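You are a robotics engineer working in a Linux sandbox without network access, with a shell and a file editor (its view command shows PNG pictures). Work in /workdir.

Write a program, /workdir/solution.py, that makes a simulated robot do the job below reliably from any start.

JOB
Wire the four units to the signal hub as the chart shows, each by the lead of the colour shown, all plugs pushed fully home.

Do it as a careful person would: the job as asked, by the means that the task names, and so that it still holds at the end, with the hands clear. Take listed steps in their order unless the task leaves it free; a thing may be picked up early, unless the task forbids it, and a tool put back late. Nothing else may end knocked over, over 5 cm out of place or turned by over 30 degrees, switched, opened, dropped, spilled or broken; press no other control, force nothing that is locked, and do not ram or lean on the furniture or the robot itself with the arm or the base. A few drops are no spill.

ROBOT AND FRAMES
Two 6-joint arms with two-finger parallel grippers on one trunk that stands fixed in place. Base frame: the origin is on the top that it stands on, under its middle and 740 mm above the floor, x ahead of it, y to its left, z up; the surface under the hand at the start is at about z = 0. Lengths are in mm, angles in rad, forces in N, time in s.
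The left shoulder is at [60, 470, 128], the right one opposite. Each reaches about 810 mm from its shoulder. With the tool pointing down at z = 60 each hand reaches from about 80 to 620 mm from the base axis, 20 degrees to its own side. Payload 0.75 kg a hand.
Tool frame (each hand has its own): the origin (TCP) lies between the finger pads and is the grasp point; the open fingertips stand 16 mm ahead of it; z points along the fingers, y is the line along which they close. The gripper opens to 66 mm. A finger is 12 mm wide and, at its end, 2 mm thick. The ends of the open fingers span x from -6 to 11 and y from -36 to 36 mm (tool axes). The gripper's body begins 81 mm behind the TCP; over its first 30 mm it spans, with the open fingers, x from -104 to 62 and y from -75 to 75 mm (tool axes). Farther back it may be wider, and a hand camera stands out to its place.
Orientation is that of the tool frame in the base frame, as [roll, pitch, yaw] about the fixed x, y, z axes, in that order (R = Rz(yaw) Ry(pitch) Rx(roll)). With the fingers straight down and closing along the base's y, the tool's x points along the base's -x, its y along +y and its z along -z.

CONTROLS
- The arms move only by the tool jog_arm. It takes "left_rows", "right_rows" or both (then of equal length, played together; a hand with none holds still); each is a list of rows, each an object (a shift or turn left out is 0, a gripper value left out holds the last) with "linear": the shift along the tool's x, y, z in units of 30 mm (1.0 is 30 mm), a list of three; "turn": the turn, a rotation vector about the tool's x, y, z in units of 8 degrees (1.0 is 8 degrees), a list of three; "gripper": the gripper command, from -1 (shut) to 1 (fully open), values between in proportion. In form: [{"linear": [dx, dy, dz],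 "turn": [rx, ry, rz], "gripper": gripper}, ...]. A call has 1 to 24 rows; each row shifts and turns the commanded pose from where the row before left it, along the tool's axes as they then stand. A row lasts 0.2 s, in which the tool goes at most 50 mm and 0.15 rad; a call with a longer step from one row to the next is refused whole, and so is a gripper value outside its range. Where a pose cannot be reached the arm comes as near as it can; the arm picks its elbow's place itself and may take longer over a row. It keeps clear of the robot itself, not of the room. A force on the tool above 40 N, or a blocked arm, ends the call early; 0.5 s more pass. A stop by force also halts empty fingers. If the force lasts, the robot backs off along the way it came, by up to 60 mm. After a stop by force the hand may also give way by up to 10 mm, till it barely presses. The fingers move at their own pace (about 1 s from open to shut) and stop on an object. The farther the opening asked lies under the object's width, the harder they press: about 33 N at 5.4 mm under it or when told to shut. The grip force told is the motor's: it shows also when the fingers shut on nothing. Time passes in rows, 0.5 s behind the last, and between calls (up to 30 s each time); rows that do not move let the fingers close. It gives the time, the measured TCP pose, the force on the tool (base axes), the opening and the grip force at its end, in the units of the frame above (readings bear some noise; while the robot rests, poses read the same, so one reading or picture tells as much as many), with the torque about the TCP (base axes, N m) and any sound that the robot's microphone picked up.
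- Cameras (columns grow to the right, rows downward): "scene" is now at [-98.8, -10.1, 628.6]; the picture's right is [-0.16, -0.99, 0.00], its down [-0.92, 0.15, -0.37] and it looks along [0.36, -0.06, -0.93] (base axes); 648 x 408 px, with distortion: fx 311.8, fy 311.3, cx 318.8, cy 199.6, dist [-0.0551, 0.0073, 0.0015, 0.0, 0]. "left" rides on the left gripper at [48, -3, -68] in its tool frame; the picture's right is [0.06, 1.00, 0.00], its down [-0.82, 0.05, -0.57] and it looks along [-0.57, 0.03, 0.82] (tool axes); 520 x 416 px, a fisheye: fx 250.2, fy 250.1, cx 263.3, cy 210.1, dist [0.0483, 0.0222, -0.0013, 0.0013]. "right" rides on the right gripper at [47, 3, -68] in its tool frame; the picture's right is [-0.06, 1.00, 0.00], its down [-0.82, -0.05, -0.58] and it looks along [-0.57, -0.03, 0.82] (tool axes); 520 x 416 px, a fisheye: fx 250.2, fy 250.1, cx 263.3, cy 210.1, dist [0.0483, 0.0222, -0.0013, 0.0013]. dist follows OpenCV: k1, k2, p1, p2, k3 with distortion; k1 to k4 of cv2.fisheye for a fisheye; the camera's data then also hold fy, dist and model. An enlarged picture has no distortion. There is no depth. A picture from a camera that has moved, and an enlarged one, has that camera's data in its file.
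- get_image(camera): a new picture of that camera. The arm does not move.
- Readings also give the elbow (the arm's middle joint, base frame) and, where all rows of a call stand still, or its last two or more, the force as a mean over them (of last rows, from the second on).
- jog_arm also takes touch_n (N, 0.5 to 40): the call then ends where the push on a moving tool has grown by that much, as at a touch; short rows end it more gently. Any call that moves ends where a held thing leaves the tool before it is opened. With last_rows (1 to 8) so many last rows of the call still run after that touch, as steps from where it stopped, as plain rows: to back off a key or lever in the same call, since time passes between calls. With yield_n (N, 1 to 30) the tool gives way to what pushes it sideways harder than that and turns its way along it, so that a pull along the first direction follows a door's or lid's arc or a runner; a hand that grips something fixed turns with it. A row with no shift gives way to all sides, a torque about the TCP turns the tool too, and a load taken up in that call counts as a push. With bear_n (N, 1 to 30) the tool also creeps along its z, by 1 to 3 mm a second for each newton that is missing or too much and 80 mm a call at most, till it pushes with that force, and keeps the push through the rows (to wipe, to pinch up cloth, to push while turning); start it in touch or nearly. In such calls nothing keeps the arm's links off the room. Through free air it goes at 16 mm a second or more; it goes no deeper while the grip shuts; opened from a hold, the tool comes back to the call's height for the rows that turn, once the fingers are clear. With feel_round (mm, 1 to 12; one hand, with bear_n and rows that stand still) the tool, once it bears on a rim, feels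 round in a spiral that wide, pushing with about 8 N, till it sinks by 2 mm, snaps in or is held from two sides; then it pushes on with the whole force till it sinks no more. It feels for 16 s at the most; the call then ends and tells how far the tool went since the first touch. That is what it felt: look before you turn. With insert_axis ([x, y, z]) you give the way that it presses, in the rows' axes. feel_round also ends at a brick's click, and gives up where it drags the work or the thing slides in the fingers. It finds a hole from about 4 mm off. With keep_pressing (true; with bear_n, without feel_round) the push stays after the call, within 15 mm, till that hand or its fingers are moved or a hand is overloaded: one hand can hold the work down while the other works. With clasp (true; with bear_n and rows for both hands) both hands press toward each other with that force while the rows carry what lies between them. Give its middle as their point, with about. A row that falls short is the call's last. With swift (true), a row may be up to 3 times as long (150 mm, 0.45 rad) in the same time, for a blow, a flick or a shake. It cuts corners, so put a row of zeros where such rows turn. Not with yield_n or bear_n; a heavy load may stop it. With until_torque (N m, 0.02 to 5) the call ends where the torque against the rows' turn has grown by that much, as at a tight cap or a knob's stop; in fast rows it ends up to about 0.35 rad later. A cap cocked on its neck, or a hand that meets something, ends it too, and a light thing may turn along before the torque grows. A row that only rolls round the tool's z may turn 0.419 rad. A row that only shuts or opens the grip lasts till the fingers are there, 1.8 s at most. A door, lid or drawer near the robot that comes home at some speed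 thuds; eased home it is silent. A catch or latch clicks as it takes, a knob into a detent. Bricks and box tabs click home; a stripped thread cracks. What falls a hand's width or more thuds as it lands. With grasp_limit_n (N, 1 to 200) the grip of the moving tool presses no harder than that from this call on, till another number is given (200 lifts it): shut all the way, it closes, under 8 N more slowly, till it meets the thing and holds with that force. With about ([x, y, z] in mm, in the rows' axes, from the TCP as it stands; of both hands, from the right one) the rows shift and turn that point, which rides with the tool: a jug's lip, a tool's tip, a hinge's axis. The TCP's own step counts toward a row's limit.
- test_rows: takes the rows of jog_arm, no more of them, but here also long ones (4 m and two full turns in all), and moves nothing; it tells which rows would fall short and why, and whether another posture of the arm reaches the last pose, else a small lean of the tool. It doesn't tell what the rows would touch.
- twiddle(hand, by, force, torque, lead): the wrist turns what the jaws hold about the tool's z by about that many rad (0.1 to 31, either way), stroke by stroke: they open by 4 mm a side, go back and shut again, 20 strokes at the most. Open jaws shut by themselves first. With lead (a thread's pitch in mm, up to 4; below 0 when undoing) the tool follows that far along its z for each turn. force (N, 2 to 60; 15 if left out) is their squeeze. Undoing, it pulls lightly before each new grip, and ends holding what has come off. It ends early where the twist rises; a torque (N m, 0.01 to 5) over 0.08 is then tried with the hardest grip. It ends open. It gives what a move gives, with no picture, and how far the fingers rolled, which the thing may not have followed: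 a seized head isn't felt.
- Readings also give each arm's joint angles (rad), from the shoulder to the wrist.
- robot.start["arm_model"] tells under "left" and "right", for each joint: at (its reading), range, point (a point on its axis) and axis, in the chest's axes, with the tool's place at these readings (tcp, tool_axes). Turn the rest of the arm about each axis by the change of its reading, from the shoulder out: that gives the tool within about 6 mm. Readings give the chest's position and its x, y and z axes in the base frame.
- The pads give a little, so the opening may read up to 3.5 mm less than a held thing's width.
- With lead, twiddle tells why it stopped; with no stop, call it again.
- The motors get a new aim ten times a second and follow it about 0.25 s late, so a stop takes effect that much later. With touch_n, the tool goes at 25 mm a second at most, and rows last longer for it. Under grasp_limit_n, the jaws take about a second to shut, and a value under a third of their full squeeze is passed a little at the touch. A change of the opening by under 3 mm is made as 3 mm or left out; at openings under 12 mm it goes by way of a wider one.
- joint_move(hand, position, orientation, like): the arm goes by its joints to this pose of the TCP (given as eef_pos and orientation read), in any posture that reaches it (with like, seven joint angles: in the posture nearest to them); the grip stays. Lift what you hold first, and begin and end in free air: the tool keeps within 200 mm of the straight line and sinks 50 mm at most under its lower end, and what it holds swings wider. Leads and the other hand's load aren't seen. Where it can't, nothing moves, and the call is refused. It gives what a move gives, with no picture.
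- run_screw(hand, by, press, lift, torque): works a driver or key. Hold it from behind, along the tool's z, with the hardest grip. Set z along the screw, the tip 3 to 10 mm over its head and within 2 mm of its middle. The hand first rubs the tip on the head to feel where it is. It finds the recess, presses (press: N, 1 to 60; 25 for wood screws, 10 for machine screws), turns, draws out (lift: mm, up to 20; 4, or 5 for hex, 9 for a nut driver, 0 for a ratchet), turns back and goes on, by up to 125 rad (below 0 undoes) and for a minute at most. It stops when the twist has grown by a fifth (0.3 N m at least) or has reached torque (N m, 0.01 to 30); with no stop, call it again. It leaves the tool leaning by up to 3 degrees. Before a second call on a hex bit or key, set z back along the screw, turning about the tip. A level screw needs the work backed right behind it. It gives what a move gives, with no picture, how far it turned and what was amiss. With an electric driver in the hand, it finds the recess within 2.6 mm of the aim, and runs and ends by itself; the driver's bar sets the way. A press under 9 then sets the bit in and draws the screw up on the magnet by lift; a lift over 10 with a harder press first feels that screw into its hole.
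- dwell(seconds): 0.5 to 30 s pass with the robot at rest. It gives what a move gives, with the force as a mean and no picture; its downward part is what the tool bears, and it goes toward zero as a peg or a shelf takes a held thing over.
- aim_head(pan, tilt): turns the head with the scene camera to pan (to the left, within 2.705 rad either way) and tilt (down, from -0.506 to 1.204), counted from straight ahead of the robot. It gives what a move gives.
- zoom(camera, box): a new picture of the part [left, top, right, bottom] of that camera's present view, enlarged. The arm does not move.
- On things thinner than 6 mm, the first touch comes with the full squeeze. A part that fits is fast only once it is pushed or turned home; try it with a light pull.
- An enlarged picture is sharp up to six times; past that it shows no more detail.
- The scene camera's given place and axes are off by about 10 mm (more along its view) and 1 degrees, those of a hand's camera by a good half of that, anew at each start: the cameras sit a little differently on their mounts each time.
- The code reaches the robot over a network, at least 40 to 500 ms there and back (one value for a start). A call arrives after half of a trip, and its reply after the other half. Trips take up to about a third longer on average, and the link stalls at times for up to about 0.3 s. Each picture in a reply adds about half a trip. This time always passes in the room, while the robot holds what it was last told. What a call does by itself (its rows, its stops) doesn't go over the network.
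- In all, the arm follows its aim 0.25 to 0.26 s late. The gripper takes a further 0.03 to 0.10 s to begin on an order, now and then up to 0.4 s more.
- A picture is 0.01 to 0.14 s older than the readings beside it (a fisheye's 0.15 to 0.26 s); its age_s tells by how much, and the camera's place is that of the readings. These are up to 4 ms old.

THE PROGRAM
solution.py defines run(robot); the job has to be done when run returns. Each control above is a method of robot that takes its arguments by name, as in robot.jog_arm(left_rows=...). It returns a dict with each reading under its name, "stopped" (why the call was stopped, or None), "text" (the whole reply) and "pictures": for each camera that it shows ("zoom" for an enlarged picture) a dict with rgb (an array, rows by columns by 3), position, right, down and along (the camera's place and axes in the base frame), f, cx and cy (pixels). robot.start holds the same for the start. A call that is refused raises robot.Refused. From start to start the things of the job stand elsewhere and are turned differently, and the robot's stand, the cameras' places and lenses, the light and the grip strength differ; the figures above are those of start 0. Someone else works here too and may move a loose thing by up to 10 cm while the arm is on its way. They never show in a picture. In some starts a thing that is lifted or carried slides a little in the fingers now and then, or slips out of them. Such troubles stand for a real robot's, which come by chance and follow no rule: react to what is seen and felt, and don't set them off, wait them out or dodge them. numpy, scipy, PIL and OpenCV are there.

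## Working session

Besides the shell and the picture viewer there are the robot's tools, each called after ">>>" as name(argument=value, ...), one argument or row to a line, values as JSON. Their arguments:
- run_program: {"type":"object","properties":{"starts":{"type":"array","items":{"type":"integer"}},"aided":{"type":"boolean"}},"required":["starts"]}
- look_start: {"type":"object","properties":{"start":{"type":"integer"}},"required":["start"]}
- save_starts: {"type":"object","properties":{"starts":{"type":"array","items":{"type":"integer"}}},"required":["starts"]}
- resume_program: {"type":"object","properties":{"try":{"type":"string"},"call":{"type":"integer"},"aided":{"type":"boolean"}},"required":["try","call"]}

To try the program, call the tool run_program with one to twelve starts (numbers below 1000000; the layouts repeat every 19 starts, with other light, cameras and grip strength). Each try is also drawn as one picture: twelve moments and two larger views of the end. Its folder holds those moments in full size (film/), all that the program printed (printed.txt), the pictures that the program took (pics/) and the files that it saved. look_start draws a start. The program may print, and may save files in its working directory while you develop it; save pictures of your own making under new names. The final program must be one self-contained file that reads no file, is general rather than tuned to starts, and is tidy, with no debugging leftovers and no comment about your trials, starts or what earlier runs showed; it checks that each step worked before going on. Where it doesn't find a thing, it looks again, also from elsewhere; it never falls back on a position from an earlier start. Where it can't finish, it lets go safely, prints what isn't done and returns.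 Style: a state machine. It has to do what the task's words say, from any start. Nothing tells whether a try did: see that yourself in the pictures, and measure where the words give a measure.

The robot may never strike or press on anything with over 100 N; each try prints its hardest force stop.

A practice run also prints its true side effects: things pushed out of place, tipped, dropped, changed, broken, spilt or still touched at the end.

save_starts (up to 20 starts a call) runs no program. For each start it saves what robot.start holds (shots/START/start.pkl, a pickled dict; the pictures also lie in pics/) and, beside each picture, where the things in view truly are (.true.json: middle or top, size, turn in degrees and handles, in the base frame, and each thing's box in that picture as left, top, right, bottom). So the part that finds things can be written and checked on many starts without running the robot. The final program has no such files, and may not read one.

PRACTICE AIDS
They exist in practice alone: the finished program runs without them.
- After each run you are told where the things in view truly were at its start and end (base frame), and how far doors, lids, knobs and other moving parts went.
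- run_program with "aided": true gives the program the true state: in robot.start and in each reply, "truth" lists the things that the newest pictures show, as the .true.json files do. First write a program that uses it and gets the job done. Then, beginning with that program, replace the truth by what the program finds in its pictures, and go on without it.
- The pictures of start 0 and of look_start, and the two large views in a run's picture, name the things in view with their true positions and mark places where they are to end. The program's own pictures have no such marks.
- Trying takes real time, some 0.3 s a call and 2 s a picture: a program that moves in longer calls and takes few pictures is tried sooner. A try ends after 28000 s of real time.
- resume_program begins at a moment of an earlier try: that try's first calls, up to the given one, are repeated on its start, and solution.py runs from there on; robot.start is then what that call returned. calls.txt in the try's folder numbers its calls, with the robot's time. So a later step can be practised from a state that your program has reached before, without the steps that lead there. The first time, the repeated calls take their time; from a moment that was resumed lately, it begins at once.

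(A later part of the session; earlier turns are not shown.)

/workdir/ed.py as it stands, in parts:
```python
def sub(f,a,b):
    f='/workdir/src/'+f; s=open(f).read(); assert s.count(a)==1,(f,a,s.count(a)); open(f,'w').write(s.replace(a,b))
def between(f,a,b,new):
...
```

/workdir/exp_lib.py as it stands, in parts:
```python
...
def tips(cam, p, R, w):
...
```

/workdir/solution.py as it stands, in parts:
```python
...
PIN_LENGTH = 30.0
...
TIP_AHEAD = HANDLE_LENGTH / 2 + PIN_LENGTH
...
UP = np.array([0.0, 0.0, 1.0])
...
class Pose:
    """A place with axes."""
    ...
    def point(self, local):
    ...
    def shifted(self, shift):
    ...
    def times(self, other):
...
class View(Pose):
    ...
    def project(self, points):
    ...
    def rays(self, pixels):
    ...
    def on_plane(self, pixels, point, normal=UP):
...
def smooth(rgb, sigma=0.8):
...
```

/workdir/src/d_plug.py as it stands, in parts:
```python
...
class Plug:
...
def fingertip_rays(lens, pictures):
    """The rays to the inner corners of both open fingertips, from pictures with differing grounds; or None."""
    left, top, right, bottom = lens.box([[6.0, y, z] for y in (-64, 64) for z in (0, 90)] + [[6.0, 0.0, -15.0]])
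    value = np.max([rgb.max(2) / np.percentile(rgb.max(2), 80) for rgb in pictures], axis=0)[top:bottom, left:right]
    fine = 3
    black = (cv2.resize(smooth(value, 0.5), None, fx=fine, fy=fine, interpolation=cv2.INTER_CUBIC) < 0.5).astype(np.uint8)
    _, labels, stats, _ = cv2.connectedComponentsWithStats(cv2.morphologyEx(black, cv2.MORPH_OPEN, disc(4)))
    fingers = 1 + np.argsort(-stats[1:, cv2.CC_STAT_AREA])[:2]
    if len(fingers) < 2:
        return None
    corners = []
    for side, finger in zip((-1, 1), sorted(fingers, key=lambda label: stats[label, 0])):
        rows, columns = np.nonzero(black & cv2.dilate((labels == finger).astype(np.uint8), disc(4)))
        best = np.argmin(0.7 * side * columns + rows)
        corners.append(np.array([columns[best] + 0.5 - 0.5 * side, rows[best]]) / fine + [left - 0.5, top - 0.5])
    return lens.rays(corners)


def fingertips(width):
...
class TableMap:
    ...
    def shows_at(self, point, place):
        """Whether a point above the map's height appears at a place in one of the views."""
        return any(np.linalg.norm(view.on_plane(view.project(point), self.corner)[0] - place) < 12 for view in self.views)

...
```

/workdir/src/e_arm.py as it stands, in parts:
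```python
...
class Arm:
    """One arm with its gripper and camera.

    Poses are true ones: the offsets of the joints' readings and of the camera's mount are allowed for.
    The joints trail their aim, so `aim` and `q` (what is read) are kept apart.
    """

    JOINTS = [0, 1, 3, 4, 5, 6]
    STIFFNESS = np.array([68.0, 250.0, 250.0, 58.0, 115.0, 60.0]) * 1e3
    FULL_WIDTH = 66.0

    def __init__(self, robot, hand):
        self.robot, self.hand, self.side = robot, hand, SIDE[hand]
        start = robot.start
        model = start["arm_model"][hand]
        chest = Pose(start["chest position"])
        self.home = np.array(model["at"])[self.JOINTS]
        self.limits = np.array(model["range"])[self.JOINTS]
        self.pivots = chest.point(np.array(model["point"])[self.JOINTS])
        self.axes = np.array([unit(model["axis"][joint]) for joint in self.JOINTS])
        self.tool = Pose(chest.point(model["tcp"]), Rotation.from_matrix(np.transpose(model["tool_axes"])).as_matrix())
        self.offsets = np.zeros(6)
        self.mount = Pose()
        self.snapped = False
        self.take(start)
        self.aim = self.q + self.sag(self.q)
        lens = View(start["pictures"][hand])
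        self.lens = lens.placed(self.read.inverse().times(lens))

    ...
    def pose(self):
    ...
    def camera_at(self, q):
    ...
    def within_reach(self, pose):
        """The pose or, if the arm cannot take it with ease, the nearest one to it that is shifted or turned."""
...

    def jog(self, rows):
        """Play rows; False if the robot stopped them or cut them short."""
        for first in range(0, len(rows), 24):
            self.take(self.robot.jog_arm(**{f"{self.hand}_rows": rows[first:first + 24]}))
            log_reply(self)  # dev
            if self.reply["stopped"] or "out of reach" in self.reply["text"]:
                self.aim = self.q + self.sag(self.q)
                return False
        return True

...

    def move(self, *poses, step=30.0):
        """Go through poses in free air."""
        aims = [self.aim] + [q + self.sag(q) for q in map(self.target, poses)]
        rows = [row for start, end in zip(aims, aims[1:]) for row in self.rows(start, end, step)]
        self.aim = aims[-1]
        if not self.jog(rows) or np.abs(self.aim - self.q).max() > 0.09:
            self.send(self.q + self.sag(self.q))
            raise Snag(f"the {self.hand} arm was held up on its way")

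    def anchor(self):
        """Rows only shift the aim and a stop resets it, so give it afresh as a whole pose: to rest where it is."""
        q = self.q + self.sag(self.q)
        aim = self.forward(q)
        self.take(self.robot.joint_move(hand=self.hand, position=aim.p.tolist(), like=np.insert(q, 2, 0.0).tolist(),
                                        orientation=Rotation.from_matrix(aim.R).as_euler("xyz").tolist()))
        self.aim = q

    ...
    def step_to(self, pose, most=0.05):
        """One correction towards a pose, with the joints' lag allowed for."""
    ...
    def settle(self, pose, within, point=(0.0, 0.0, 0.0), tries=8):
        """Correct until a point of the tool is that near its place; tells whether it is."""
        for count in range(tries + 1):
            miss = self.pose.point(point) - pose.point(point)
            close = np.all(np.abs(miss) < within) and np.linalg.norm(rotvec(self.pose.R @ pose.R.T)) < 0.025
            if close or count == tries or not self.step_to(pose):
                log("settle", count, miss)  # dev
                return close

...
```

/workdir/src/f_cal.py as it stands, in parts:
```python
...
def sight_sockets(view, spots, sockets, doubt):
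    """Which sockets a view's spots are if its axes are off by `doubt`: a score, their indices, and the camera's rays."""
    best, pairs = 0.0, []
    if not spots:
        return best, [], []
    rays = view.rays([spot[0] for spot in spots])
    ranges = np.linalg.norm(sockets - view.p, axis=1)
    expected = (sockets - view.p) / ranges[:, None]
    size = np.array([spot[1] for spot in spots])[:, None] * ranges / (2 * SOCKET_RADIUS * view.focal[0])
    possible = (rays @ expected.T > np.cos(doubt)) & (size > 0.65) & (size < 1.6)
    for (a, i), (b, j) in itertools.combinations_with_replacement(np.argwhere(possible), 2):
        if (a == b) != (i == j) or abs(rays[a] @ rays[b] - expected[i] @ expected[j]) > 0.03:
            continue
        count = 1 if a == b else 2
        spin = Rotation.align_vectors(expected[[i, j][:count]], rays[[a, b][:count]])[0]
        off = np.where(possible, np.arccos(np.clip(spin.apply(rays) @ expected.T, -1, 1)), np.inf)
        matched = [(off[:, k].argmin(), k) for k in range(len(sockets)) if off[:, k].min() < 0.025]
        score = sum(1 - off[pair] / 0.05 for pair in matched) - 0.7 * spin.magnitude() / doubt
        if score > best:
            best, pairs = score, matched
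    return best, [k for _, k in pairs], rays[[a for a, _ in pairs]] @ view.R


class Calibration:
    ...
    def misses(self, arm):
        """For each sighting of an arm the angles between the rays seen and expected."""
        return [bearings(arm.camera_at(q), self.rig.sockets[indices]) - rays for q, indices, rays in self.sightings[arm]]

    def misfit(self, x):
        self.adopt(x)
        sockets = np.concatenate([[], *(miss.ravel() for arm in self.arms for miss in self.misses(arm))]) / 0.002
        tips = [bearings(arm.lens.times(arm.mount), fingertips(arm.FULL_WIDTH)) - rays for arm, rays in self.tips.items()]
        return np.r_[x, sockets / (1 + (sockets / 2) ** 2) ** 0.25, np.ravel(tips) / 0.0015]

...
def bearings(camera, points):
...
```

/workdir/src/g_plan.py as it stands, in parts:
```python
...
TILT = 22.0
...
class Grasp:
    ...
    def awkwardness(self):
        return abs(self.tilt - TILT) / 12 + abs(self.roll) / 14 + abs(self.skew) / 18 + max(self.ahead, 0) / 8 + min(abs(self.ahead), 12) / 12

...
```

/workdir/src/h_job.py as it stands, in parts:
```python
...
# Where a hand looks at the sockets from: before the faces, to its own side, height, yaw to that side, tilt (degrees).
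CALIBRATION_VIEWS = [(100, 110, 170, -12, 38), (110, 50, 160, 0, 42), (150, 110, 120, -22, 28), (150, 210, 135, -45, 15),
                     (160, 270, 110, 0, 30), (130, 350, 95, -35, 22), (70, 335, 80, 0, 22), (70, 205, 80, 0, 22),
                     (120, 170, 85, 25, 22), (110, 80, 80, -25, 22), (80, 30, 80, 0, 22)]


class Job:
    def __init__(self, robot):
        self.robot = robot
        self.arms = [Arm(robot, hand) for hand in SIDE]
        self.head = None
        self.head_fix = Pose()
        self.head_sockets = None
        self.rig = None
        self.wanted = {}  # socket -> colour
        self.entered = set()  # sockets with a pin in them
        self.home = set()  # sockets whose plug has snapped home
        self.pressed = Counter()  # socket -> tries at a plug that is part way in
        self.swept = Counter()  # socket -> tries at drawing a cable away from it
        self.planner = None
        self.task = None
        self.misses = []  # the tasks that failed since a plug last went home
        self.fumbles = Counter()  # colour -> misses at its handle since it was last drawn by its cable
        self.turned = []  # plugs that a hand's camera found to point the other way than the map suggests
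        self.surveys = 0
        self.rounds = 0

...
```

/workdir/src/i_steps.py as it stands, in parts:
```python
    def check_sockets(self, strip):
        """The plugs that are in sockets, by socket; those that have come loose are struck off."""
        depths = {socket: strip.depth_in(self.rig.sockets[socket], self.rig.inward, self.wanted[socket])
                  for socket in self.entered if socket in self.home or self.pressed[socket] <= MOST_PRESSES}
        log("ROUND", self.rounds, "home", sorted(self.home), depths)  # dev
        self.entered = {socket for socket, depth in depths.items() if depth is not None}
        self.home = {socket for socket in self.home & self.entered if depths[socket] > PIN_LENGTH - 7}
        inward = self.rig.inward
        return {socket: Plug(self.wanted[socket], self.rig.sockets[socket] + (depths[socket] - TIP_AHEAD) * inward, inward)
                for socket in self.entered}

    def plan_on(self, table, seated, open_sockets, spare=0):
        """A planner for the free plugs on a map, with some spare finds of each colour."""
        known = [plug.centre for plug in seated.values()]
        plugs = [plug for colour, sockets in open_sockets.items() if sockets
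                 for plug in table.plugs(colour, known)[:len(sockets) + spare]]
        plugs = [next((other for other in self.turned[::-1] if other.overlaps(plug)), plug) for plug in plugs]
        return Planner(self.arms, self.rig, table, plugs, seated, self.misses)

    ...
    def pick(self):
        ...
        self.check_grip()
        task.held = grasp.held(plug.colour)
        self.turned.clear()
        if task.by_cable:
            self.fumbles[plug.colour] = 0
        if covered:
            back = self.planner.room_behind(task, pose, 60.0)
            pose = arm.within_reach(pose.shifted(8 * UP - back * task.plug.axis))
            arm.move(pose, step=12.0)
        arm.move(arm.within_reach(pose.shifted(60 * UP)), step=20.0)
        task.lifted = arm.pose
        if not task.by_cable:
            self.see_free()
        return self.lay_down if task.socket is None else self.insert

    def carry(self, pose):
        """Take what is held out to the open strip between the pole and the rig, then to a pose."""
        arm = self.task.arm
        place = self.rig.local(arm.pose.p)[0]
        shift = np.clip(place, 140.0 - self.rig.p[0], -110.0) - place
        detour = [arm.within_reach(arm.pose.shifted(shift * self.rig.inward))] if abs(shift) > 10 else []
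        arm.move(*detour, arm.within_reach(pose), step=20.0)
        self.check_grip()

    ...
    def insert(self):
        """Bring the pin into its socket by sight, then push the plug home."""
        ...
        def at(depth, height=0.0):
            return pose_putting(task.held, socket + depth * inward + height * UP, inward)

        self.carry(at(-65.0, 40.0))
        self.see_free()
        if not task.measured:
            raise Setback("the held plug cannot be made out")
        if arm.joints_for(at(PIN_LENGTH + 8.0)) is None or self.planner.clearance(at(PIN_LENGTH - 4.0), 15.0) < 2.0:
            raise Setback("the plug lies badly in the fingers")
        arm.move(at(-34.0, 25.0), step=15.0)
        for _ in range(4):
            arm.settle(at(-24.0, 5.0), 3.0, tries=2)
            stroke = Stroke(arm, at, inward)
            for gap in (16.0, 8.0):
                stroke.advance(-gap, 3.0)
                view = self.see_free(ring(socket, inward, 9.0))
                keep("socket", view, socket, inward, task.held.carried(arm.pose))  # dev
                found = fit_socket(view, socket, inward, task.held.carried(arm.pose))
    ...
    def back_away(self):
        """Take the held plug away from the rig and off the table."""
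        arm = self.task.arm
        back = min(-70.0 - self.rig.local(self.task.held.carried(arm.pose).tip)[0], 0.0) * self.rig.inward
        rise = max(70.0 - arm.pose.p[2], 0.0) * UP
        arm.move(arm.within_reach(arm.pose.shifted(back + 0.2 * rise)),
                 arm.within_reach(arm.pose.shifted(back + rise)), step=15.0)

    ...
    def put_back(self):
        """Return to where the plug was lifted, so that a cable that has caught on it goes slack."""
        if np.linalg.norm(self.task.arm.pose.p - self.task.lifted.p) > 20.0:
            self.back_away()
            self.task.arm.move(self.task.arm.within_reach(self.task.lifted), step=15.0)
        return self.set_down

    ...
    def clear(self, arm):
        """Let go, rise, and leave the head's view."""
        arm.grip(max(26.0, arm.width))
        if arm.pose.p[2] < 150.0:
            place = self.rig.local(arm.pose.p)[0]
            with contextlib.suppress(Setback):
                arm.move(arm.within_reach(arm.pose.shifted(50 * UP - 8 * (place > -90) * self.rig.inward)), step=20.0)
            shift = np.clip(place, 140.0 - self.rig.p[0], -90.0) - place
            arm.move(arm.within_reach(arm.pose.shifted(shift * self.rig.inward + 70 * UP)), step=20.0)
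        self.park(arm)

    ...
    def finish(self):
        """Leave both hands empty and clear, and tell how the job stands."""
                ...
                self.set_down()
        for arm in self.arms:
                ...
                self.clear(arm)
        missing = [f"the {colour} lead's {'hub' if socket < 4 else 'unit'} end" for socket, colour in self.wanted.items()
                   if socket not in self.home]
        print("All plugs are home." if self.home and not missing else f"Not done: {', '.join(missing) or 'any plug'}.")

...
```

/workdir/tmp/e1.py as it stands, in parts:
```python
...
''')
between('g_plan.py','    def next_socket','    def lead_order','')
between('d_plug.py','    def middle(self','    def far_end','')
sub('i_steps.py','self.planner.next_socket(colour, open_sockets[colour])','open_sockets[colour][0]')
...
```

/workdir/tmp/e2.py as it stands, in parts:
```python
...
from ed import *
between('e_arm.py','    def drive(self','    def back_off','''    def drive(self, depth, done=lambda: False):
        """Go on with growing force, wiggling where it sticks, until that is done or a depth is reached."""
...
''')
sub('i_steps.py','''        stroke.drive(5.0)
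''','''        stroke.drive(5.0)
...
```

```bash
cd /workdir; cat > tmp/e3.py <<'EOF'
import sys; sys.path.insert(0,'/workdir')
from ed import *
sub('e_arm.py','''    FULL_WIDTH = 66.0
''','''    FULL_WIDTH = 66.0
    MOST_TUG = 22.0
''')
sub('e_arm.py','def jog(self, rows):','def jog(self, rows, **options):')
sub('e_arm.py','rows[first:first + 24]}))','rows[first:first + 24]}, **options))')
sub('e_arm.py','def move(self, *poses, step=30.0):','def move(self, *poses, step=30.0, **options):')
sub('e_arm.py','if not self.jog(rows) or np','if not self.jog(rows, **options) or np')
sub('e_arm.py','''    def anchor(self):''','''    def creep(self, *poses):
        """The same among cables: slowly, and no farther than the first tug."""
        self.move(*poses, step=20.0, touch_n=self.MOST_TUG)

    def anchor(self):''')
sub('e_arm.py','''if close or count == tries or not self.step_to(pose):''','''if close or count == tries or np.linalg.norm(self.force) > self.MOST_TUG or not self.step_to(pose):''')
sub('e_arm.py','''        self.tool = Pose(chest.point(model["tcp"]), Rotation.from_matrix(np.transpose(model["tool_axes"])).as_matrix())''','''        self.tool = Pose(chest.point(model["tcp"]), Rotation.from_matrix(model["tool_axes"]).as_matrix().T)''')
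sub('i_steps.py','arm.move(pose, step=12.0)','arm.creep(pose)')
sub('i_steps.py','arm.move(arm.within_reach(pose.shifted(60 * UP)), step=20.0)','arm.creep(arm.within_reach(pose.shifted(60 * UP)))')
sub('i_steps.py','arm.move(*detour, arm.within_reach(pose), step=20.0)','arm.creep(*detour, arm.within_reach(pose))')
sub('i_steps.py','arm.move(at(-34.0, 25.0), step=15.0)','arm.creep(at(-34.0, 25.0))')
sub('i_steps.py','''        arm.move(arm.within_reach(arm.pose.shifted(back + 0.2 * rise)),
                 arm.within_reach(arm.pose.shifted(back + rise)), step=15.0)''','''        arm.creep(*(arm.within_reach(arm.pose.shifted(back + share * rise)) for share in (0.2, 1.0)))''')
sub('i_steps.py','self.task.arm.move(self.task.arm.within_reach(self.task.lifted), step=15.0)','self.task.arm.creep(self.task.arm.within_reach(self.task.lifted))')
sub('i_steps.py','arm.move(arm.within_reach(arm.pose.shifted(50 * UP - 8 * (place > -90) * self.rig.inward)), step=20.0)','arm.creep(arm.within_reach(arm.pose.shifted(50 * UP - 8 * (place > -90) * self.rig.inward)))')
sub('i_steps.py','arm.move(arm.within_reach(arm.pose.shifted(shift * self.rig.inward + 70 * UP)), step=20.0)','arm.creep(arm.within_reach(arm.pose.shifted(shift * self.rig.inward + 70 * UP)))')
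between('i_steps.py','        self.home = {socket for socket in self.home & self.entered','    def plan_on','''        for socket in self.home & self.entered:
            self.home_depth.setdefault(socket, max(depths[socket], PIN_LENGTH - 4.0))
        self.home = {socket for socket in self.home & self.entered if depths[socket] > self.home_depth[socket] - 3.0}
        sockets, inward = self.rig.sockets, self.rig.inward
        return {socket: Plug(self.wanted[socket], sockets[socket] + (depths[socket] - TIP_AHEAD) * inward, inward)
                for socket in self.entered}

''')
sub('h_job.py','''        self.pressed = Counter()''','''        self.home_depth = {}  # socket -> how deep its plug showed when it had just snapped home
        self.pressed = Counter()''')
# line lengths
sub('d_plug.py','''    black = (cv2.resize(smooth(value, 0.5), None, fx=fine, fy=fine, interpolation=cv2.INTER_CUBIC) < 0.5).astype(np.uint8)
''','''    value = cv2.resize(smooth(value, 0.5), None, fx=fine, fy=fine, interpolation=cv2.INTER_CUBIC)
    black = (value < 0.5).astype(np.uint8)
''')
sub('d_plug.py','''        return any(np.linalg.norm(view.on_plane(view.project(point), self.corner)[0] - place) < 12 for view in self.views)''','''        images = [view.on_plane(view.project(point), self.corner)[0] for view in self.views]
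        return any(np.linalg.norm(image - place) < 12 for image in images)''')
sub('f_cal.py','''"""Which sockets a view's spots are if its axes are off by `doubt`: a score, their indices, and the camera's rays."""''','''"""Which sockets a view's spots are if its axes are off by `doubt`: a score, their indices, and their rays."""''')
sub('f_cal.py','''        return [bearings(arm.camera_at(q), self.rig.sockets[indices]) - rays for q, indices, rays in self.sightings[arm]]''','''        return [bearings(arm.camera_at(q), self.rig.sockets[seen]) - rays for q, seen, rays in self.sightings[arm]]''')
sub('f_cal.py','''        tips = [bearings(arm.lens.times(arm.mount), fingertips(arm.FULL_WIDTH)) - rays for arm, rays in self.tips.items()]''','''        tips = [bearings(arm.lens.times(arm.mount), fingertips(arm.FULL_WIDTH)) - self.tips[arm] for arm in self.tips]''')
sub('g_plan.py','''        return abs(self.tilt - TILT) / 12 + abs(self.roll) / 14 + abs(self.skew) / 18 + max(self.ahead, 0) / 8 + min(abs(self.ahead), 12) / 12''','''        leaning = abs(self.tilt - TILT) / 12 + abs(self.roll) / 14 + abs(self.skew) / 18
        return leaning + max(self.ahead, 0) / 8 + min(abs(self.ahead), 12) / 12''')
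between('h_job.py','CALIBRATION_VIEWS = ','\n\nclass Job','''CALIBRATION_VIEWS = [(100, 110, 170, -12, 38), (110, 50, 160, 0, 42), (150, 110, 120, -22, 28),
                     (150, 210, 135, -45, 15), (160, 270, 110, 0, 30), (130, 350, 95, -35, 22), (70, 335, 80, 0, 22),
                     (70, 205, 80, 0, 22), (120, 170, 85, 25, 22), (110, 80, 80, -25, 22), (80, 30, 80, 0, 22)]
''')
sub('i_steps.py','''        missing = [f"the {colour} lead's {'hub' if socket < 4 else 'unit'} end" for socket, colour in self.wanted.items()
                   if socket not in self.home]''','''        missing = [f"the {colour} lead's {'hub' if socket < 4 else 'unit'} end"
                   for socket, colour in self.wanted.items() if socket not in self.home]''')
EOF
python3 tmp/e3.py; python3 build.py final; awk 'length>120{print FILENAME": "FNR": "length}' solution.py; python3 build.py dev
```

```text
1808 lines
1885 lines
```

>>> run_program(
  starts=[39,42,43,44,46,47,49,50,51,64,67,71],
)

```text
start 39: the program ran to its end; ended at 912 s after 738 calls; force stops 0; side effects: none; picture: runs/034_start39/film.png
truly, at the start (base frame, mm): yellow jack lead middle [127.0, -172.0, 3.0]; yellow jack plug middle [179.0, -20.0, 8.0], turned -16.0 degrees; yellow jack plug middle [218.0, -40.0, 8.0], turned -21.0 degrees; red jack lead middle [207.0, 310.0, 3.0]; red jack plug middle [164.0, 154.0, 8.0], turned 169.0 degrees; red jack plug middle [208.0, 149.0, 8.0], turned -3.0 degrees; blue jack lead middle [323.0, -293.0, 3.0]; blue jack plug middle [300.0, -134.0, 8.0], turned 174.0 degrees; blue jack plug middle [344.0, -134.0, 8.0], turned 158.0 degrees; green jack lead middle [313.0, 345.0, 3.0]; green jack plug middle [330.0, 185.0, 8.0], turned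 -178.0 degrees; green jack plug middle [373.0, 196.0, 8.0], turned 17.0 degrees; wiring chart middle [595.0, 71.0, 133.0], turned -91.0 degrees
truly, at the end (base frame, mm): yellow jack lead middle [263.0, 198.0, 17.0]; yellow jack plug middle [398.0, 355.0, 34.0], turned -89.0 degrees; yellow jack plug middle [398.0, 43.0, 34.0], turned 91.0 degrees; red jack lead middle [269.0, 100.0, 13.0]; red jack plug middle [398.0, -49.0, 34.0], turned 90.0 degrees; red jack plug middle [398.0, 225.0, 34.0], turned 93.0 degrees; blue jack lead middle [314.0, -26.0, 20.0]; blue jack plug middle [398.0, -185.0, 34.0], turned -89.0 degrees; blue jack plug middle [398.0, 89.0, 34.0], turned 88.0 degrees; green jack lead middle [342.0, -99.0, 36.0]; green jack plug middle [398.0, -315.0, 34.0], turned -91.0 degrees; green jack plug middle [398.0, -3.0, 34.0], turned 92.0 degrees; output hub middle [300.0, 625.0, 25.0], turned -90.0 degrees; large bearing middle [215.0, 670.0, 5.0], turned 180.0 degrees; lobed disc middle [300.0, 726.0, 9.0], turned -73.0 degrees; three-armed cover middle [421.0, 680.0, 9.0], turned -90.0 degrees
All plugs are home.

start 42: the program ran to its end; ended at 1152 s after 721 calls; force stops 0; side effects: none; picture: runs/034_start42/film.png
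truly, at the start (base frame, mm): yellow jack lead middle [217.0, -237.0, 3.0]; yellow jack plug middle [178.0, -81.0, 8.0], turned 17.0 degrees; yellow jack plug middle [221.0, -76.0, 8.0], turned 12.0 degrees; red jack lead middle [201.0, 268.0, 3.0]; red jack plug middle [145.0, 116.0, 8.0], turned 164.0 degrees; red jack plug middle [188.0, 107.0, 8.0], turned -8.0 degrees; blue jack lead middle [346.0, -210.0, 3.0]; blue jack plug middle [278.0, -68.0, 8.0], turned -158.0 degrees; blue jack plug middle [318.0, -50.0, 8.0], turned -166.0 degrees; green jack lead middle [311.0, 272.0, 3.0]; green jack plug middle [297.0, 112.0, 8.0], turned 171.0 degrees; green jack plug middle [342.0, 114.0, 8.0], turned 6.0 degrees; wiring chart middle [596.0, 15.0, 133.0], turned -89.0 degrees
truly, at the end (base frame, mm): yellow jack lead middle [264.0, 198.0, 14.0]; yellow jack plug middle [398.0, 355.0, 34.0], turned 89.0 degrees; yellow jack plug middle [398.0, 43.0, 34.0], turned 89.0 degrees; red jack lead middle [256.0, 89.0, 15.0]; red jack plug middle [398.0, -49.0, 34.0], turned 90.0 degrees; red jack plug middle [398.0, 225.0, 34.0], turned -90.0 degrees; blue jack lead middle [279.0, -49.0, 15.0]; blue jack plug middle [398.0, -185.0, 34.0], turned 87.0 degrees; blue jack plug middle [398.0, 89.0, 34.0], turned 89.0 degrees; green jack lead middle [263.0, -159.0, 13.0]; green jack plug middle [398.0, -315.0, 34.0], turned 91.0 degrees; green jack plug middle [398.0, -3.0, 34.0], turned 94.0 degrees; output hub middle [300.0, 625.0, 25.0], turned -90.0 degrees; large bearing middle [215.0, 670.0, 5.0], turned 180.0 degrees; lobed disc middle [300.0, 726.0, 9.0], turned -73.0 degrees; three-armed cover middle [421.0, 680.0, 9.0], turned -90.0 degrees
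All plugs are home.

start 43: the program ran to its end; ended at 786 s after 631 calls; force stops 0; side effects: none; picture: runs/034_start43/film.png
truly, at the start (base frame, mm): yellow jack lead middle [66.0, -170.0, 3.0]; yellow jack plug middle [96.0, -12.0, 8.0], turned -8.0 degrees; yellow jack plug middle [138.0, -26.0, 8.0], turned -14.0 degrees; red jack lead middle [34.0, 245.0, 3.0]; red jack plug middle [91.0, 94.0, 8.0], turned -155.0 degrees; red jack plug middle [130.0, 115.0, 8.0], turned 33.0 degrees; blue jack lead middle [195.0, -185.0, 3.0]; blue jack plug middle [205.0, -25.0, 8.0], turned 163.0 degrees; blue jack plug middle [248.0, -34.0, 8.0], turned 146.0 degrees; green jack lead middle [309.0, 346.0, 3.0]; green jack plug middle [273.0, 192.0, 8.0], turned 164.0 degrees; green jack plug middle [317.0, 184.0, 8.0], turned -10.0 degrees; wiring chart middle [558.0, -85.0, 133.0], turned -93.0 degrees
truly, at the end (base frame, mm): yellow jack lead middle [253.0, 189.0, 20.0]; yellow jack plug middle [348.0, 43.0, 34.0], turned -90.0 degrees; yellow jack plug middle [348.0, 355.0, 34.0], turned -89.0 degrees; red jack lead middle [206.0, 89.0, 15.0]; red jack plug middle [348.0, -49.0, 34.0], turned 91.0 degrees; red jack plug middle [348.0, 225.0, 34.0], turned -111.0 degrees; blue jack lead middle [231.0, -52.0, 17.0]; blue jack plug middle [348.0, -185.0, 34.0], turned 89.0 degrees; blue jack plug middle [348.0, 89.0, 34.0], turned 91.0 degrees; green jack lead middle [213.0, -151.0, 14.0]; green jack plug middle [348.0, -315.0, 34.0], turned -91.0 degrees; green jack plug middle [348.0, -3.0, 34.0], turned 92.0 degrees; output hub middle [250.0, 625.0, 25.0], turned -90.0 degrees; large bearing middle [165.0, 670.0, 5.0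], turned 180.0 degrees; three-armed cover middle [371.0, 680.0, 9.0], turned -90.0 degrees; lobed disc middle [250.0, 726.0, 9.0], turned -73.0 degrees
All plugs are home.

start 44: the program ran to its end; ended at 1208 s after 771 calls; force stops 0; side effects: none; picture: runs/034_start44/film.png
truly, at the start (base frame, mm): yellow jack lead middle [195.0, -246.0, 3.0]; yellow jack plug middle [174.0, -87.0, 8.0], turned 10.0 degrees; yellow jack plug middle [218.0, -87.0, 8.0], turned 5.0 degrees; red jack lead middle [154.0, 167.0, 3.0]; red jack plug middle [127.0, 8.0, 8.0], turned 175.0 degrees; red jack plug middle [171.0, 7.0, 8.0], turned 3.0 degrees; blue jack lead middle [312.0, -181.0, 3.0]; blue jack plug middle [275.0, -24.0, 8.0], turned 180.0 degrees; blue jack plug middle [318.0, -20.0, 8.0], turned 163.0 degrees; green jack lead middle [280.0, 307.0, 3.0]; green jack plug middle [256.0, 148.0, 8.0], turned 168.0 degrees; green jack plug middle [300.0, 148.0, 8.0], turned 2.0 degrees; wiring chart middle [613.0, 20.0, 133.0], turned -91.0 degrees
truly, at the end (base frame, mm): yellow jack lead middle [266.0, 203.0, 16.0]; yellow jack plug middle [398.0, 355.0, 34.0], turned 84.0 degrees; yellow jack plug middle [398.0, 43.0, 34.0], turned 90.0 degrees; red jack lead middle [256.0, 89.0, 16.0]; red jack plug middle [398.0, -49.0, 34.0], turned -87.0 degrees; red jack plug middle [398.0, 225.0, 34.0], turned 93.0 degrees; blue jack lead middle [257.0, -47.0, 13.0]; blue jack plug middle [398.0, 89.0, 34.0], turned 87.0 degrees; blue jack plug middle [398.0, -185.0, 34.0], turned -88.0 degrees; green jack lead middle [360.0, -135.0, 22.0]; green jack plug middle [398.0, -3.0, 34.0], turned -90.0 degrees; green jack plug middle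 [398.0, -315.0, 34.0], turned 90.0 degrees; output hub middle [300.0, 625.0, 25.0], turned -90.0 degrees; large bearing middle [215.0, 670.0, 5.0], turned 180.0 degrees; three-armed cover middle [421.0, 680.0, 9.0], turned -90.0 degrees; lobed disc middle [300.0, 726.0, 9.0], turned -73.0 degrees
All plugs are home.

start 46: the program ran to its end; ended at 814 s after 658 calls; force stops 0; side effects: none; picture: runs/034_start46/film.png
truly, at the start (base frame, mm): yellow jack lead middle [192.0, -201.0, 3.0]; yellow jack plug middle [147.0, -46.0, 8.0], turned 19.0 degrees; yellow jack plug middle [190.0, -40.0, 8.0], turned 14.0 degrees; red jack lead middle [158.0, 224.0, 3.0]; red jack plug middle [167.0, 63.0, 8.0], turned -173.0 degrees; red jack plug middle [211.0, 72.0, 8.0], turned 15.0 degrees; blue jack lead middle [338.0, -159.0, 3.0]; blue jack plug middle [271.0, -17.0, 8.0], turned -158.0 degrees; blue jack plug middle [311.0, 1.0, 8.0], turned -166.0 degrees; green jack lead middle [249.0, 311.0, 3.0]; green jack plug middle [292.0, 156.0, 8.0], turned -168.0 degrees; green jack plug middle [333.0, 173.0, 8.0], turned 26.0 degrees; wiring chart middle [602.0, 26.0, 133.0], turned -86.0 degrees
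truly, at the end (base frame, mm): yellow jack lead middle [325.0, 207.0, 27.0]; yellow jack plug middle [398.0, 43.0, 34.0], turned 90.0 degrees; yellow jack plug middle [398.0, 355.0, 34.0], turned 90.0 degrees; red jack lead middle [257.0, 89.0, 13.0]; red jack plug middle [398.0, -49.0, 34.0], turned 90.0 degrees; red jack plug middle [398.0, 225.0, 34.0], turned -92.0 degrees; blue jack lead middle [312.0, -62.0, 17.0]; blue jack plug middle [398.0, -185.0, 34.0], turned 84.0 degrees; blue jack plug middle [398.0, 89.0, 34.0], turned -89.0 degrees; green jack lead middle [321.0, -137.0, 19.0]; green jack plug middle [398.0, -315.0, 34.0], turned -91.0 degrees; green jack plug middle [398.0, -3.0, 34.0], turned -90.0 degrees; output hub middle [300.0, 625.0, 25.0], turned -90.0 degrees; large bearing middle [215.0, 670.0, 5.0], turned 180.0 degrees; lobed disc middle [300.0, 726.0, 9.0], turned -73.0 degrees; three-armed cover middle [421.0, 680.0, 9.0], turned -90.0 degrees
All plugs are home.

start 47: the program ran to its end; ended at 1297 s after 895 calls; force stops 0; side effects: none; picture: runs/034_start47/film.png
truly, at the start (base frame, mm): yellow jack lead middle [213.0, -311.0, 3.0]; yellow jack plug middle [199.0, -150.0, 8.0], turned 8.0 degrees; yellow jack plug middle [243.0, -153.0, 8.0], turned 2.0 degrees; red jack lead middle [245.0, 230.0, 3.0]; red jack plug middle [176.0, 85.0, 8.0], turned 159.0 degrees; red jack plug middle [218.0, 71.0, 8.0], turned -13.0 degrees; blue jack lead middle [313.0, -206.0, 3.0]; blue jack plug middle [247.0, -59.0, 8.0], turned -170.0 degrees; blue jack plug middle [290.0, -47.0, 8.0], turned 174.0 degrees; green jack lead middle [352.0, 228.0, 3.0]; green jack plug middle [304.0, 74.0, 8.0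], turned 159.0 degrees; green jack plug middle [348.0, 67.0, 8.0], turned -6.0 degrees; wiring chart middle [600.0, 34.0, 133.0], turned -90.0 degrees
truly, at the end (base frame, mm): yellow jack lead middle [266.0, 151.0, 15.0]; yellow jack plug middle [398.0, 305.0, 34.0], turned 90.0 degrees; yellow jack plug middle [398.0, -7.0, 34.0], turned 90.0 degrees; red jack lead middle [258.0, 41.0, 14.0]; red jack plug middle [398.0, -99.0, 34.0], turned 93.0 degrees; red jack plug middle [398.0, 175.0, 34.0], turned 98.0 degrees; blue jack lead middle [274.0, -72.0, 16.0]; blue jack plug middle [398.0, 39.0, 34.0], turned -89.0 degrees; blue jack plug middle [398.0, -235.0, 34.0], turned -90.0 degrees; green jack lead middle [265.0, -198.0, 13.0]; green jack plug middle [398.0, -365.0, 34.0], turned -92.0 degrees; green jack plug middle [397.0, -53.0, 34.0], turned 89.0 degrees; output hub middle [300.0, 575.0, 25.0], turned -90.0 degrees; large bearing middle [215.0, 620.0, 5.0], turned 180.0 degrees; lobed disc middle [300.0, 676.0, 9.0], turned -73.0 degrees; three-armed cover middle [421.0, 630.0, 9.0], turned -90.0 degrees
All plugs are home.

start 49: the program ran to its end; ended at 1201 s after 867 calls; force stops 0; side effects: none; picture: runs/034_start49/film.png
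truly, at the start (base frame, mm): yellow jack lead middle [155.0, -248.0, 3.0]; yellow jack plug middle [60.0, -118.0, 8.0], turned 39.0 degrees; yellow jack plug middle [99.0, -98.0, 8.0], turned 33.0 degrees; red jack lead middle [153.0, 203.0, 3.0]; red jack plug middle [79.0, 58.0, 8.0], turned 146.0 degrees; red jack plug middle [122.0, 46.0, 8.0], turned 156.0 degrees; blue jack lead middle [236.0, -165.0, 3.0]; blue jack plug middle [188.0, -12.0, 8.0], turned -176.0 degrees; blue jack plug middle [231.0, -5.0, 8.0], turned 167.0 degrees; green jack lead middle [230.0, 340.0, 3.0]; green jack plug middle [229.0, 178.0, 8.0], turned 8.0 degrees; green jack plug middle [279.0, 187.0, 8.0], turned 113.0 degrees; wiring chart middle [515.0, -20.0, 133.0], turned -91.0 degrees
truly, at the end (base frame, mm): yellow jack lead middle [187.0, 179.0, 19.0]; yellow jack plug middle [298.0, 43.0, 34.0], turned -91.0 degrees; yellow jack plug middle [298.0, 355.0, 34.0], turned -89.0 degrees; red jack lead middle [157.0, 89.0, 13.0]; red jack plug middle [298.0, -49.0, 34.0], turned 92.0 degrees; red jack plug middle [298.0, 225.0, 34.0], turned 93.0 degrees; blue jack lead middle [179.0, -47.0, 16.0]; blue jack plug middle [298.0, -185.0, 34.0], turned -85.0 degrees; blue jack plug middle [298.0, 89.0, 34.0], turned 88.0 degrees; green jack lead middle [166.0, -156.0, 14.0]; green jack plug middle [298.0, -315.0, 34.0], turned 91.0 degrees; green jack plug middle [298.0, -3.0, 34.0], turned 90.0 degrees; output hub middle [200.0, 625.0, 25.0], turned -90.0 degrees; three-armed cover middle [321.0, 680.0, 9.0], turned -90.0 degrees; large bearing middle [115.0, 670.0, 5.0], turned 180.0 degrees; lobed disc middle [200.0, 726.0, 9.0], turned -73.0 degrees
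All plugs are home.

start 50: the program ran to its end; ended at 1192 s after 946 calls; force stops 0; side effects: none; picture: runs/034_start50/film.png
truly, at the start (base frame, mm): yellow jack lead middle [205.0, -271.0, 3.0]; yellow jack plug middle [142.0, -123.0, 8.0], turned 26.0 degrees; yellow jack plug middle [185.0, -112.0, 8.0], turned 21.0 degrees; red jack lead middle [153.0, 233.0, 3.0]; red jack plug middle [103.0, 80.0, 8.0], turned 166.0 degrees; red jack plug middle [147.0, 72.0, 8.0], turned -6.0 degrees; blue jack lead middle [296.0, -347.0, 3.0]; blue jack plug middle [263.0, -194.0, 8.0], turned -170.0 degrees; blue jack plug middle [306.0, -185.0, 8.0], turned -179.0 degrees; green jack lead middle [312.0, 246.0, 3.0]; green jack plug middle [249.0, 103.0, 8.0], turned 151.0 degrees; green jack plug middle [290.0, 85.0, 8.0], turned -22.0 degrees; wiring chart middle [561.0, -58.0, 133.0], turned -90.0 degrees
truly, at the end (base frame, mm): yellow jack lead middle [237.0, 143.0, 19.0]; yellow jack plug middle [348.0, -7.0, 34.0], turned 93.0 degrees; yellow jack plug middle [348.0, 305.0, 34.0], turned -90.0 degrees; red jack lead middle [207.0, 39.0, 14.0]; red jack plug middle [348.0, -99.0, 34.0], turned -113.0 degrees; red jack plug middle [348.0, 175.0, 34.0], turned 101.0 degrees; blue jack lead middle [228.0, -114.0, 18.0]; blue jack plug middle [348.0, -235.0, 34.0], turned -88.0 degrees; blue jack plug middle [348.0, 39.0, 34.0], turned 89.0 degrees; green jack lead middle [212.0, -204.0, 13.0]; green jack plug middle [348.0, -365.0, 34.0], turned -92.0 degrees; green jack plug middle [348.0, -53.0, 34.0], turned 91.0 degrees; output hub middle [250.0, 575.0, 25.0], turned -90.0 degrees; large bearing middle [165.0, 620.0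, 5.0], turned 180.0 degrees; three-armed cover middle [371.0, 630.0, 9.0], turned -90.0 degrees; lobed disc middle [250.0, 676.0, 9.0], turned -73.0 degrees
All plugs are home.

start 51: the program ran to its end; ended at 1139 s after 705 calls; force stops 0; side effects: none; picture: runs/034_start51/film.png
truly, at the start (base frame, mm): yellow jack lead middle [189.0, -164.0, 3.0]; yellow jack plug middle [145.0, -10.0, 8.0], turned 18.0 degrees; yellow jack plug middle [188.0, -4.0, 8.0], turned 13.0 degrees; red jack lead middle [219.0, 274.0, 3.0]; red jack plug middle [191.0, 115.0, 8.0], turned 174.0 degrees; red jack plug middle [235.0, 113.0, 8.0], turned 2.0 degrees; blue jack lead middle [329.0, -172.0, 3.0]; blue jack plug middle [247.0, -34.0, 8.0], turned -163.0 degrees; blue jack plug middle [287.0, -16.0, 8.0], turned -179.0 degrees; green jack lead middle [364.0, 316.0, 3.0]; green jack plug middle [289.0, 187.0, 8.0], turned 131.0 degrees; green jack plug middle [324.0, 159.0, 8.0], turned -37.0 degrees; wiring chart middle [615.0, -54.0, 133.0], turned -88.0 degrees
truly, at the end (base frame, mm): yellow jack lead middle [283.0, 182.0, 18.0]; yellow jack plug middle [398.0, 43.0, 34.0], turned -91.0 degrees; yellow jack plug middle [398.0, 355.0, 34.0], turned -90.0 degrees; red jack lead middle [256.0, 90.0, 14.0]; red jack plug middle [398.0, -49.0, 34.0], turned -92.0 degrees; red jack plug middle [398.0, 225.0, 34.0], turned 93.0 degrees; blue jack lead middle [257.0, -45.0, 14.0]; blue jack plug middle [398.0, 89.0, 34.0], turned -86.0 degrees; blue jack plug middle [398.0, -185.0, 34.0], turned 89.0 degrees; green jack lead middle [265.0, -165.0, 13.0]; green jack plug middle [398.0, -315.0, 34.0], turned -92.0 degrees; green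 jack plug middle [398.0, -3.0, 34.0], turned 91.0 degrees; output hub middle [300.0, 625.0, 25.0], turned -90.0 degrees; large bearing middle [215.0, 670.0, 5.0], turned 180.0 degrees; lobed disc middle [300.0, 726.0, 9.0], turned -73.0 degrees; three-armed cover middle [421.0, 680.0, 9.0], turned -90.0 degrees
All plugs are home.

start 64: the program ran to its end; ended at 1325 s after 918 calls; force stops 0; side effects: none; picture: runs/034_start64/film.png
truly, at the start (base frame, mm): yellow jack lead middle [155.0, -175.0, 3.0]; yellow jack plug middle [103.0, -23.0, 8.0], turned 21.0 degrees; yellow jack plug middle [146.0, -14.0, 8.0], turned 16.0 degrees; red jack lead middle [188.0, 242.0, 5.0]; red jack plug middle [108.0, 101.0, 7.0], turned 157.0 degrees; red jack plug middle [146.0, 88.0, 7.0], turned 157.0 degrees; blue jack lead middle [308.0, -225.0, 3.0]; blue jack plug middle [236.0, -87.0, 8.0], turned -153.0 degrees; blue jack plug middle [274.0, -66.0, 8.0], turned -166.0 degrees; green jack lead middle [228.0, 241.0, 5.0]; green jack plug middle [248.0, 79.0, 7.0], turned 7.0 degrees; green jack plug middle [287.0, 94.0, 7.0], turned 13.0 degrees; wiring chart middle [552.0, 47.0, 133.0], turned -89.0 degrees
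truly, at the end (base frame, mm): yellow jack lead middle [213.0, 199.0, 16.0]; yellow jack plug middle [348.0, 355.0, 34.0], turned -89.0 degrees; yellow jack plug middle [348.0, 43.0, 34.0], turned 89.0 degrees; red jack lead middle [206.0, 89.0, 16.0]; red jack plug middle [348.0, -49.0, 34.0], turned -99.0 degrees; red jack plug middle [348.0, 225.0, 34.0], turned 92.0 degrees; blue jack lead middle [208.0, -41.0, 14.0]; blue jack plug middle [348.0, 89.0, 34.0], turned 88.0 degrees; blue jack plug middle [348.0, -185.0, 34.0], turned 81.0 degrees; green jack lead middle [214.0, -160.0, 13.0]; green jack plug middle [348.0, -315.0, 34.0], turned -92.0 degrees; green jack plug middle [348.0, -3.0, 34.0], turned 91.0 degrees; output hub middle [250.0, 625.0, 25.0], turned -90.0 degrees; large bearing middle [165.0, 670.0, 5.0], turned 180.0 degrees; three-armed cover middle [371.0, 680.0, 9.0], turned -90.0 degrees; lobed disc middle [250.0, 726.0, 9.0], turned -73.0 degrees
All plugs are home.

start 67: the program ran to its end; ended at 1297 s after 953 calls; force stops 0; side effects: none; picture: runs/034_start67/film.png
truly, at the start (base frame, mm): yellow jack lead middle [165.0, -160.0, 3.0]; yellow jack plug middle [165.0, 1.0, 8.0], turned 2.0 degrees; yellow jack plug middle [209.0, -5.0, 8.0], turned -3.0 degrees; red jack lead middle [267.0, 286.0, 5.0]; red jack plug middle [172.0, 157.0, 8.0], turned -28.0 degrees; red jack plug middle [209.0, 134.0, 8.0], turned -166.0 degrees; blue jack lead middle [316.0, -168.0, 3.0]; blue jack plug middle [262.0, -17.0, 8.0], turned -174.0 degrees; blue jack plug middle [305.0, -8.0, 8.0], turned 169.0 degrees; green jack lead middle [255.0, 245.0, 4.0]; green jack plug middle [312.0, 94.0, 8.0], turned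 -154.0 degrees; green jack plug middle [350.0, 117.0, 8.0], turned 27.0 degrees; wiring chart middle [616.0, 26.0, 133.0], turned -90.0 degrees
truly, at the end (base frame, mm): yellow jack lead middle [302.0, 170.0, 13.0]; yellow jack plug middle [398.0, 355.0, 34.0], turned 88.0 degrees; yellow jack plug middle [398.0, 43.0, 34.0], turned 96.0 degrees; red jack lead middle [256.0, 88.0, 15.0]; red jack plug middle [398.0, -49.0, 34.0], turned -86.0 degrees; red jack plug middle [398.0, 225.0, 34.0], turned 95.0 degrees; blue jack lead middle [283.0, -58.0, 17.0]; blue jack plug middle [398.0, 89.0, 34.0], turned 87.0 degrees; blue jack plug middle [398.0, -185.0, 34.0], turned 88.0 degrees; green jack lead middle [276.0, -136.0, 14.0]; green jack plug middle [398.0, -3.0, 34.0], turned 90.0 degrees; green jack plug middle [398.0, -315.0, 34.0], turned 91.0 degrees; output hub middle [300.0, 625.0, 25.0], turned -90.0 degrees; large bearing middle [215.0, 670.0, 5.0], turned 180.0 degrees; lobed disc middle [300.0, 726.0, 9.0], turned -73.0 degrees; three-armed cover middle [421.0, 680.0, 9.0], turned -90.0 degrees
All plugs are home.

start 71: the program ran to its end; ended at 1293 s after 840 calls; force stops 0; side effects: none; picture: runs/034_start71/film.png
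truly, at the start (base frame, mm): yellow jack lead middle [85.0, -206.0, 3.0]; yellow jack plug middle [82.0, -45.0, 8.0], turned 4.0 degrees; yellow jack plug middle [126.0, -50.0, 8.0], turned -2.0 degrees; red jack lead middle [86.0, 225.0, 3.0]; red jack plug middle [133.0, 71.0, 8.0], turned -159.0 degrees; red jack plug middle [173.0, 90.0, 8.0], turned 29.0 degrees; blue jack lead middle [190.0, -207.0, 3.0]; blue jack plug middle [169.0, -48.0, 8.0], turned 174.0 degrees; blue jack plug middle [213.0, -48.0, 8.0], turned 157.0 degrees; green jack lead middle [319.0, 179.0, 3.0]; green jack plug middle [255.0, 43.0, 8.0], turned 138.0 degrees; green jack plug middle [292.0, 19.0, 8.0], turned -31.0 degrees; wiring chart middle [558.0, -43.0, 133.0], turned -89.0 degrees
truly, at the end (base frame, mm): yellow jack lead middle [258.0, 133.0, 22.0]; yellow jack plug middle [348.0, 305.0, 34.0], turned 90.0 degrees; yellow jack plug middle [348.0, -7.0, 34.0], turned 91.0 degrees; red jack lead middle [205.0, 40.0, 14.0]; red jack plug middle [348.0, -99.0, 34.0], turned -106.0 degrees; red jack plug middle [348.0, 175.0, 34.0], turned -93.0 degrees; blue jack lead middle [207.0, -99.0, 13.0]; blue jack plug middle [348.0, 39.0, 34.0], turned -87.0 degrees; blue jack plug middle [348.0, -235.0, 34.0], turned -50.0 degrees; green jack lead middle [284.0, -211.0, 12.0]; green jack plug middle [348.0, -53.0, 34.0], turned -87.0 degrees; green jack plug middle [348.0, -365.0, 34.0], turned 91.0 degrees; output hub middle [250.0, 575.0, 25.0], turned -90.0 degrees; large bearing middle [165.0, 620.0, 5.0], turned 180.0 degrees; three-armed cover middle [371.0, 630.0, 9.0], turned -90.0 degrees; lobed disc middle [250.0, 676.0, 9.0], turned -73.0 degrees
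All plugs are home.
```

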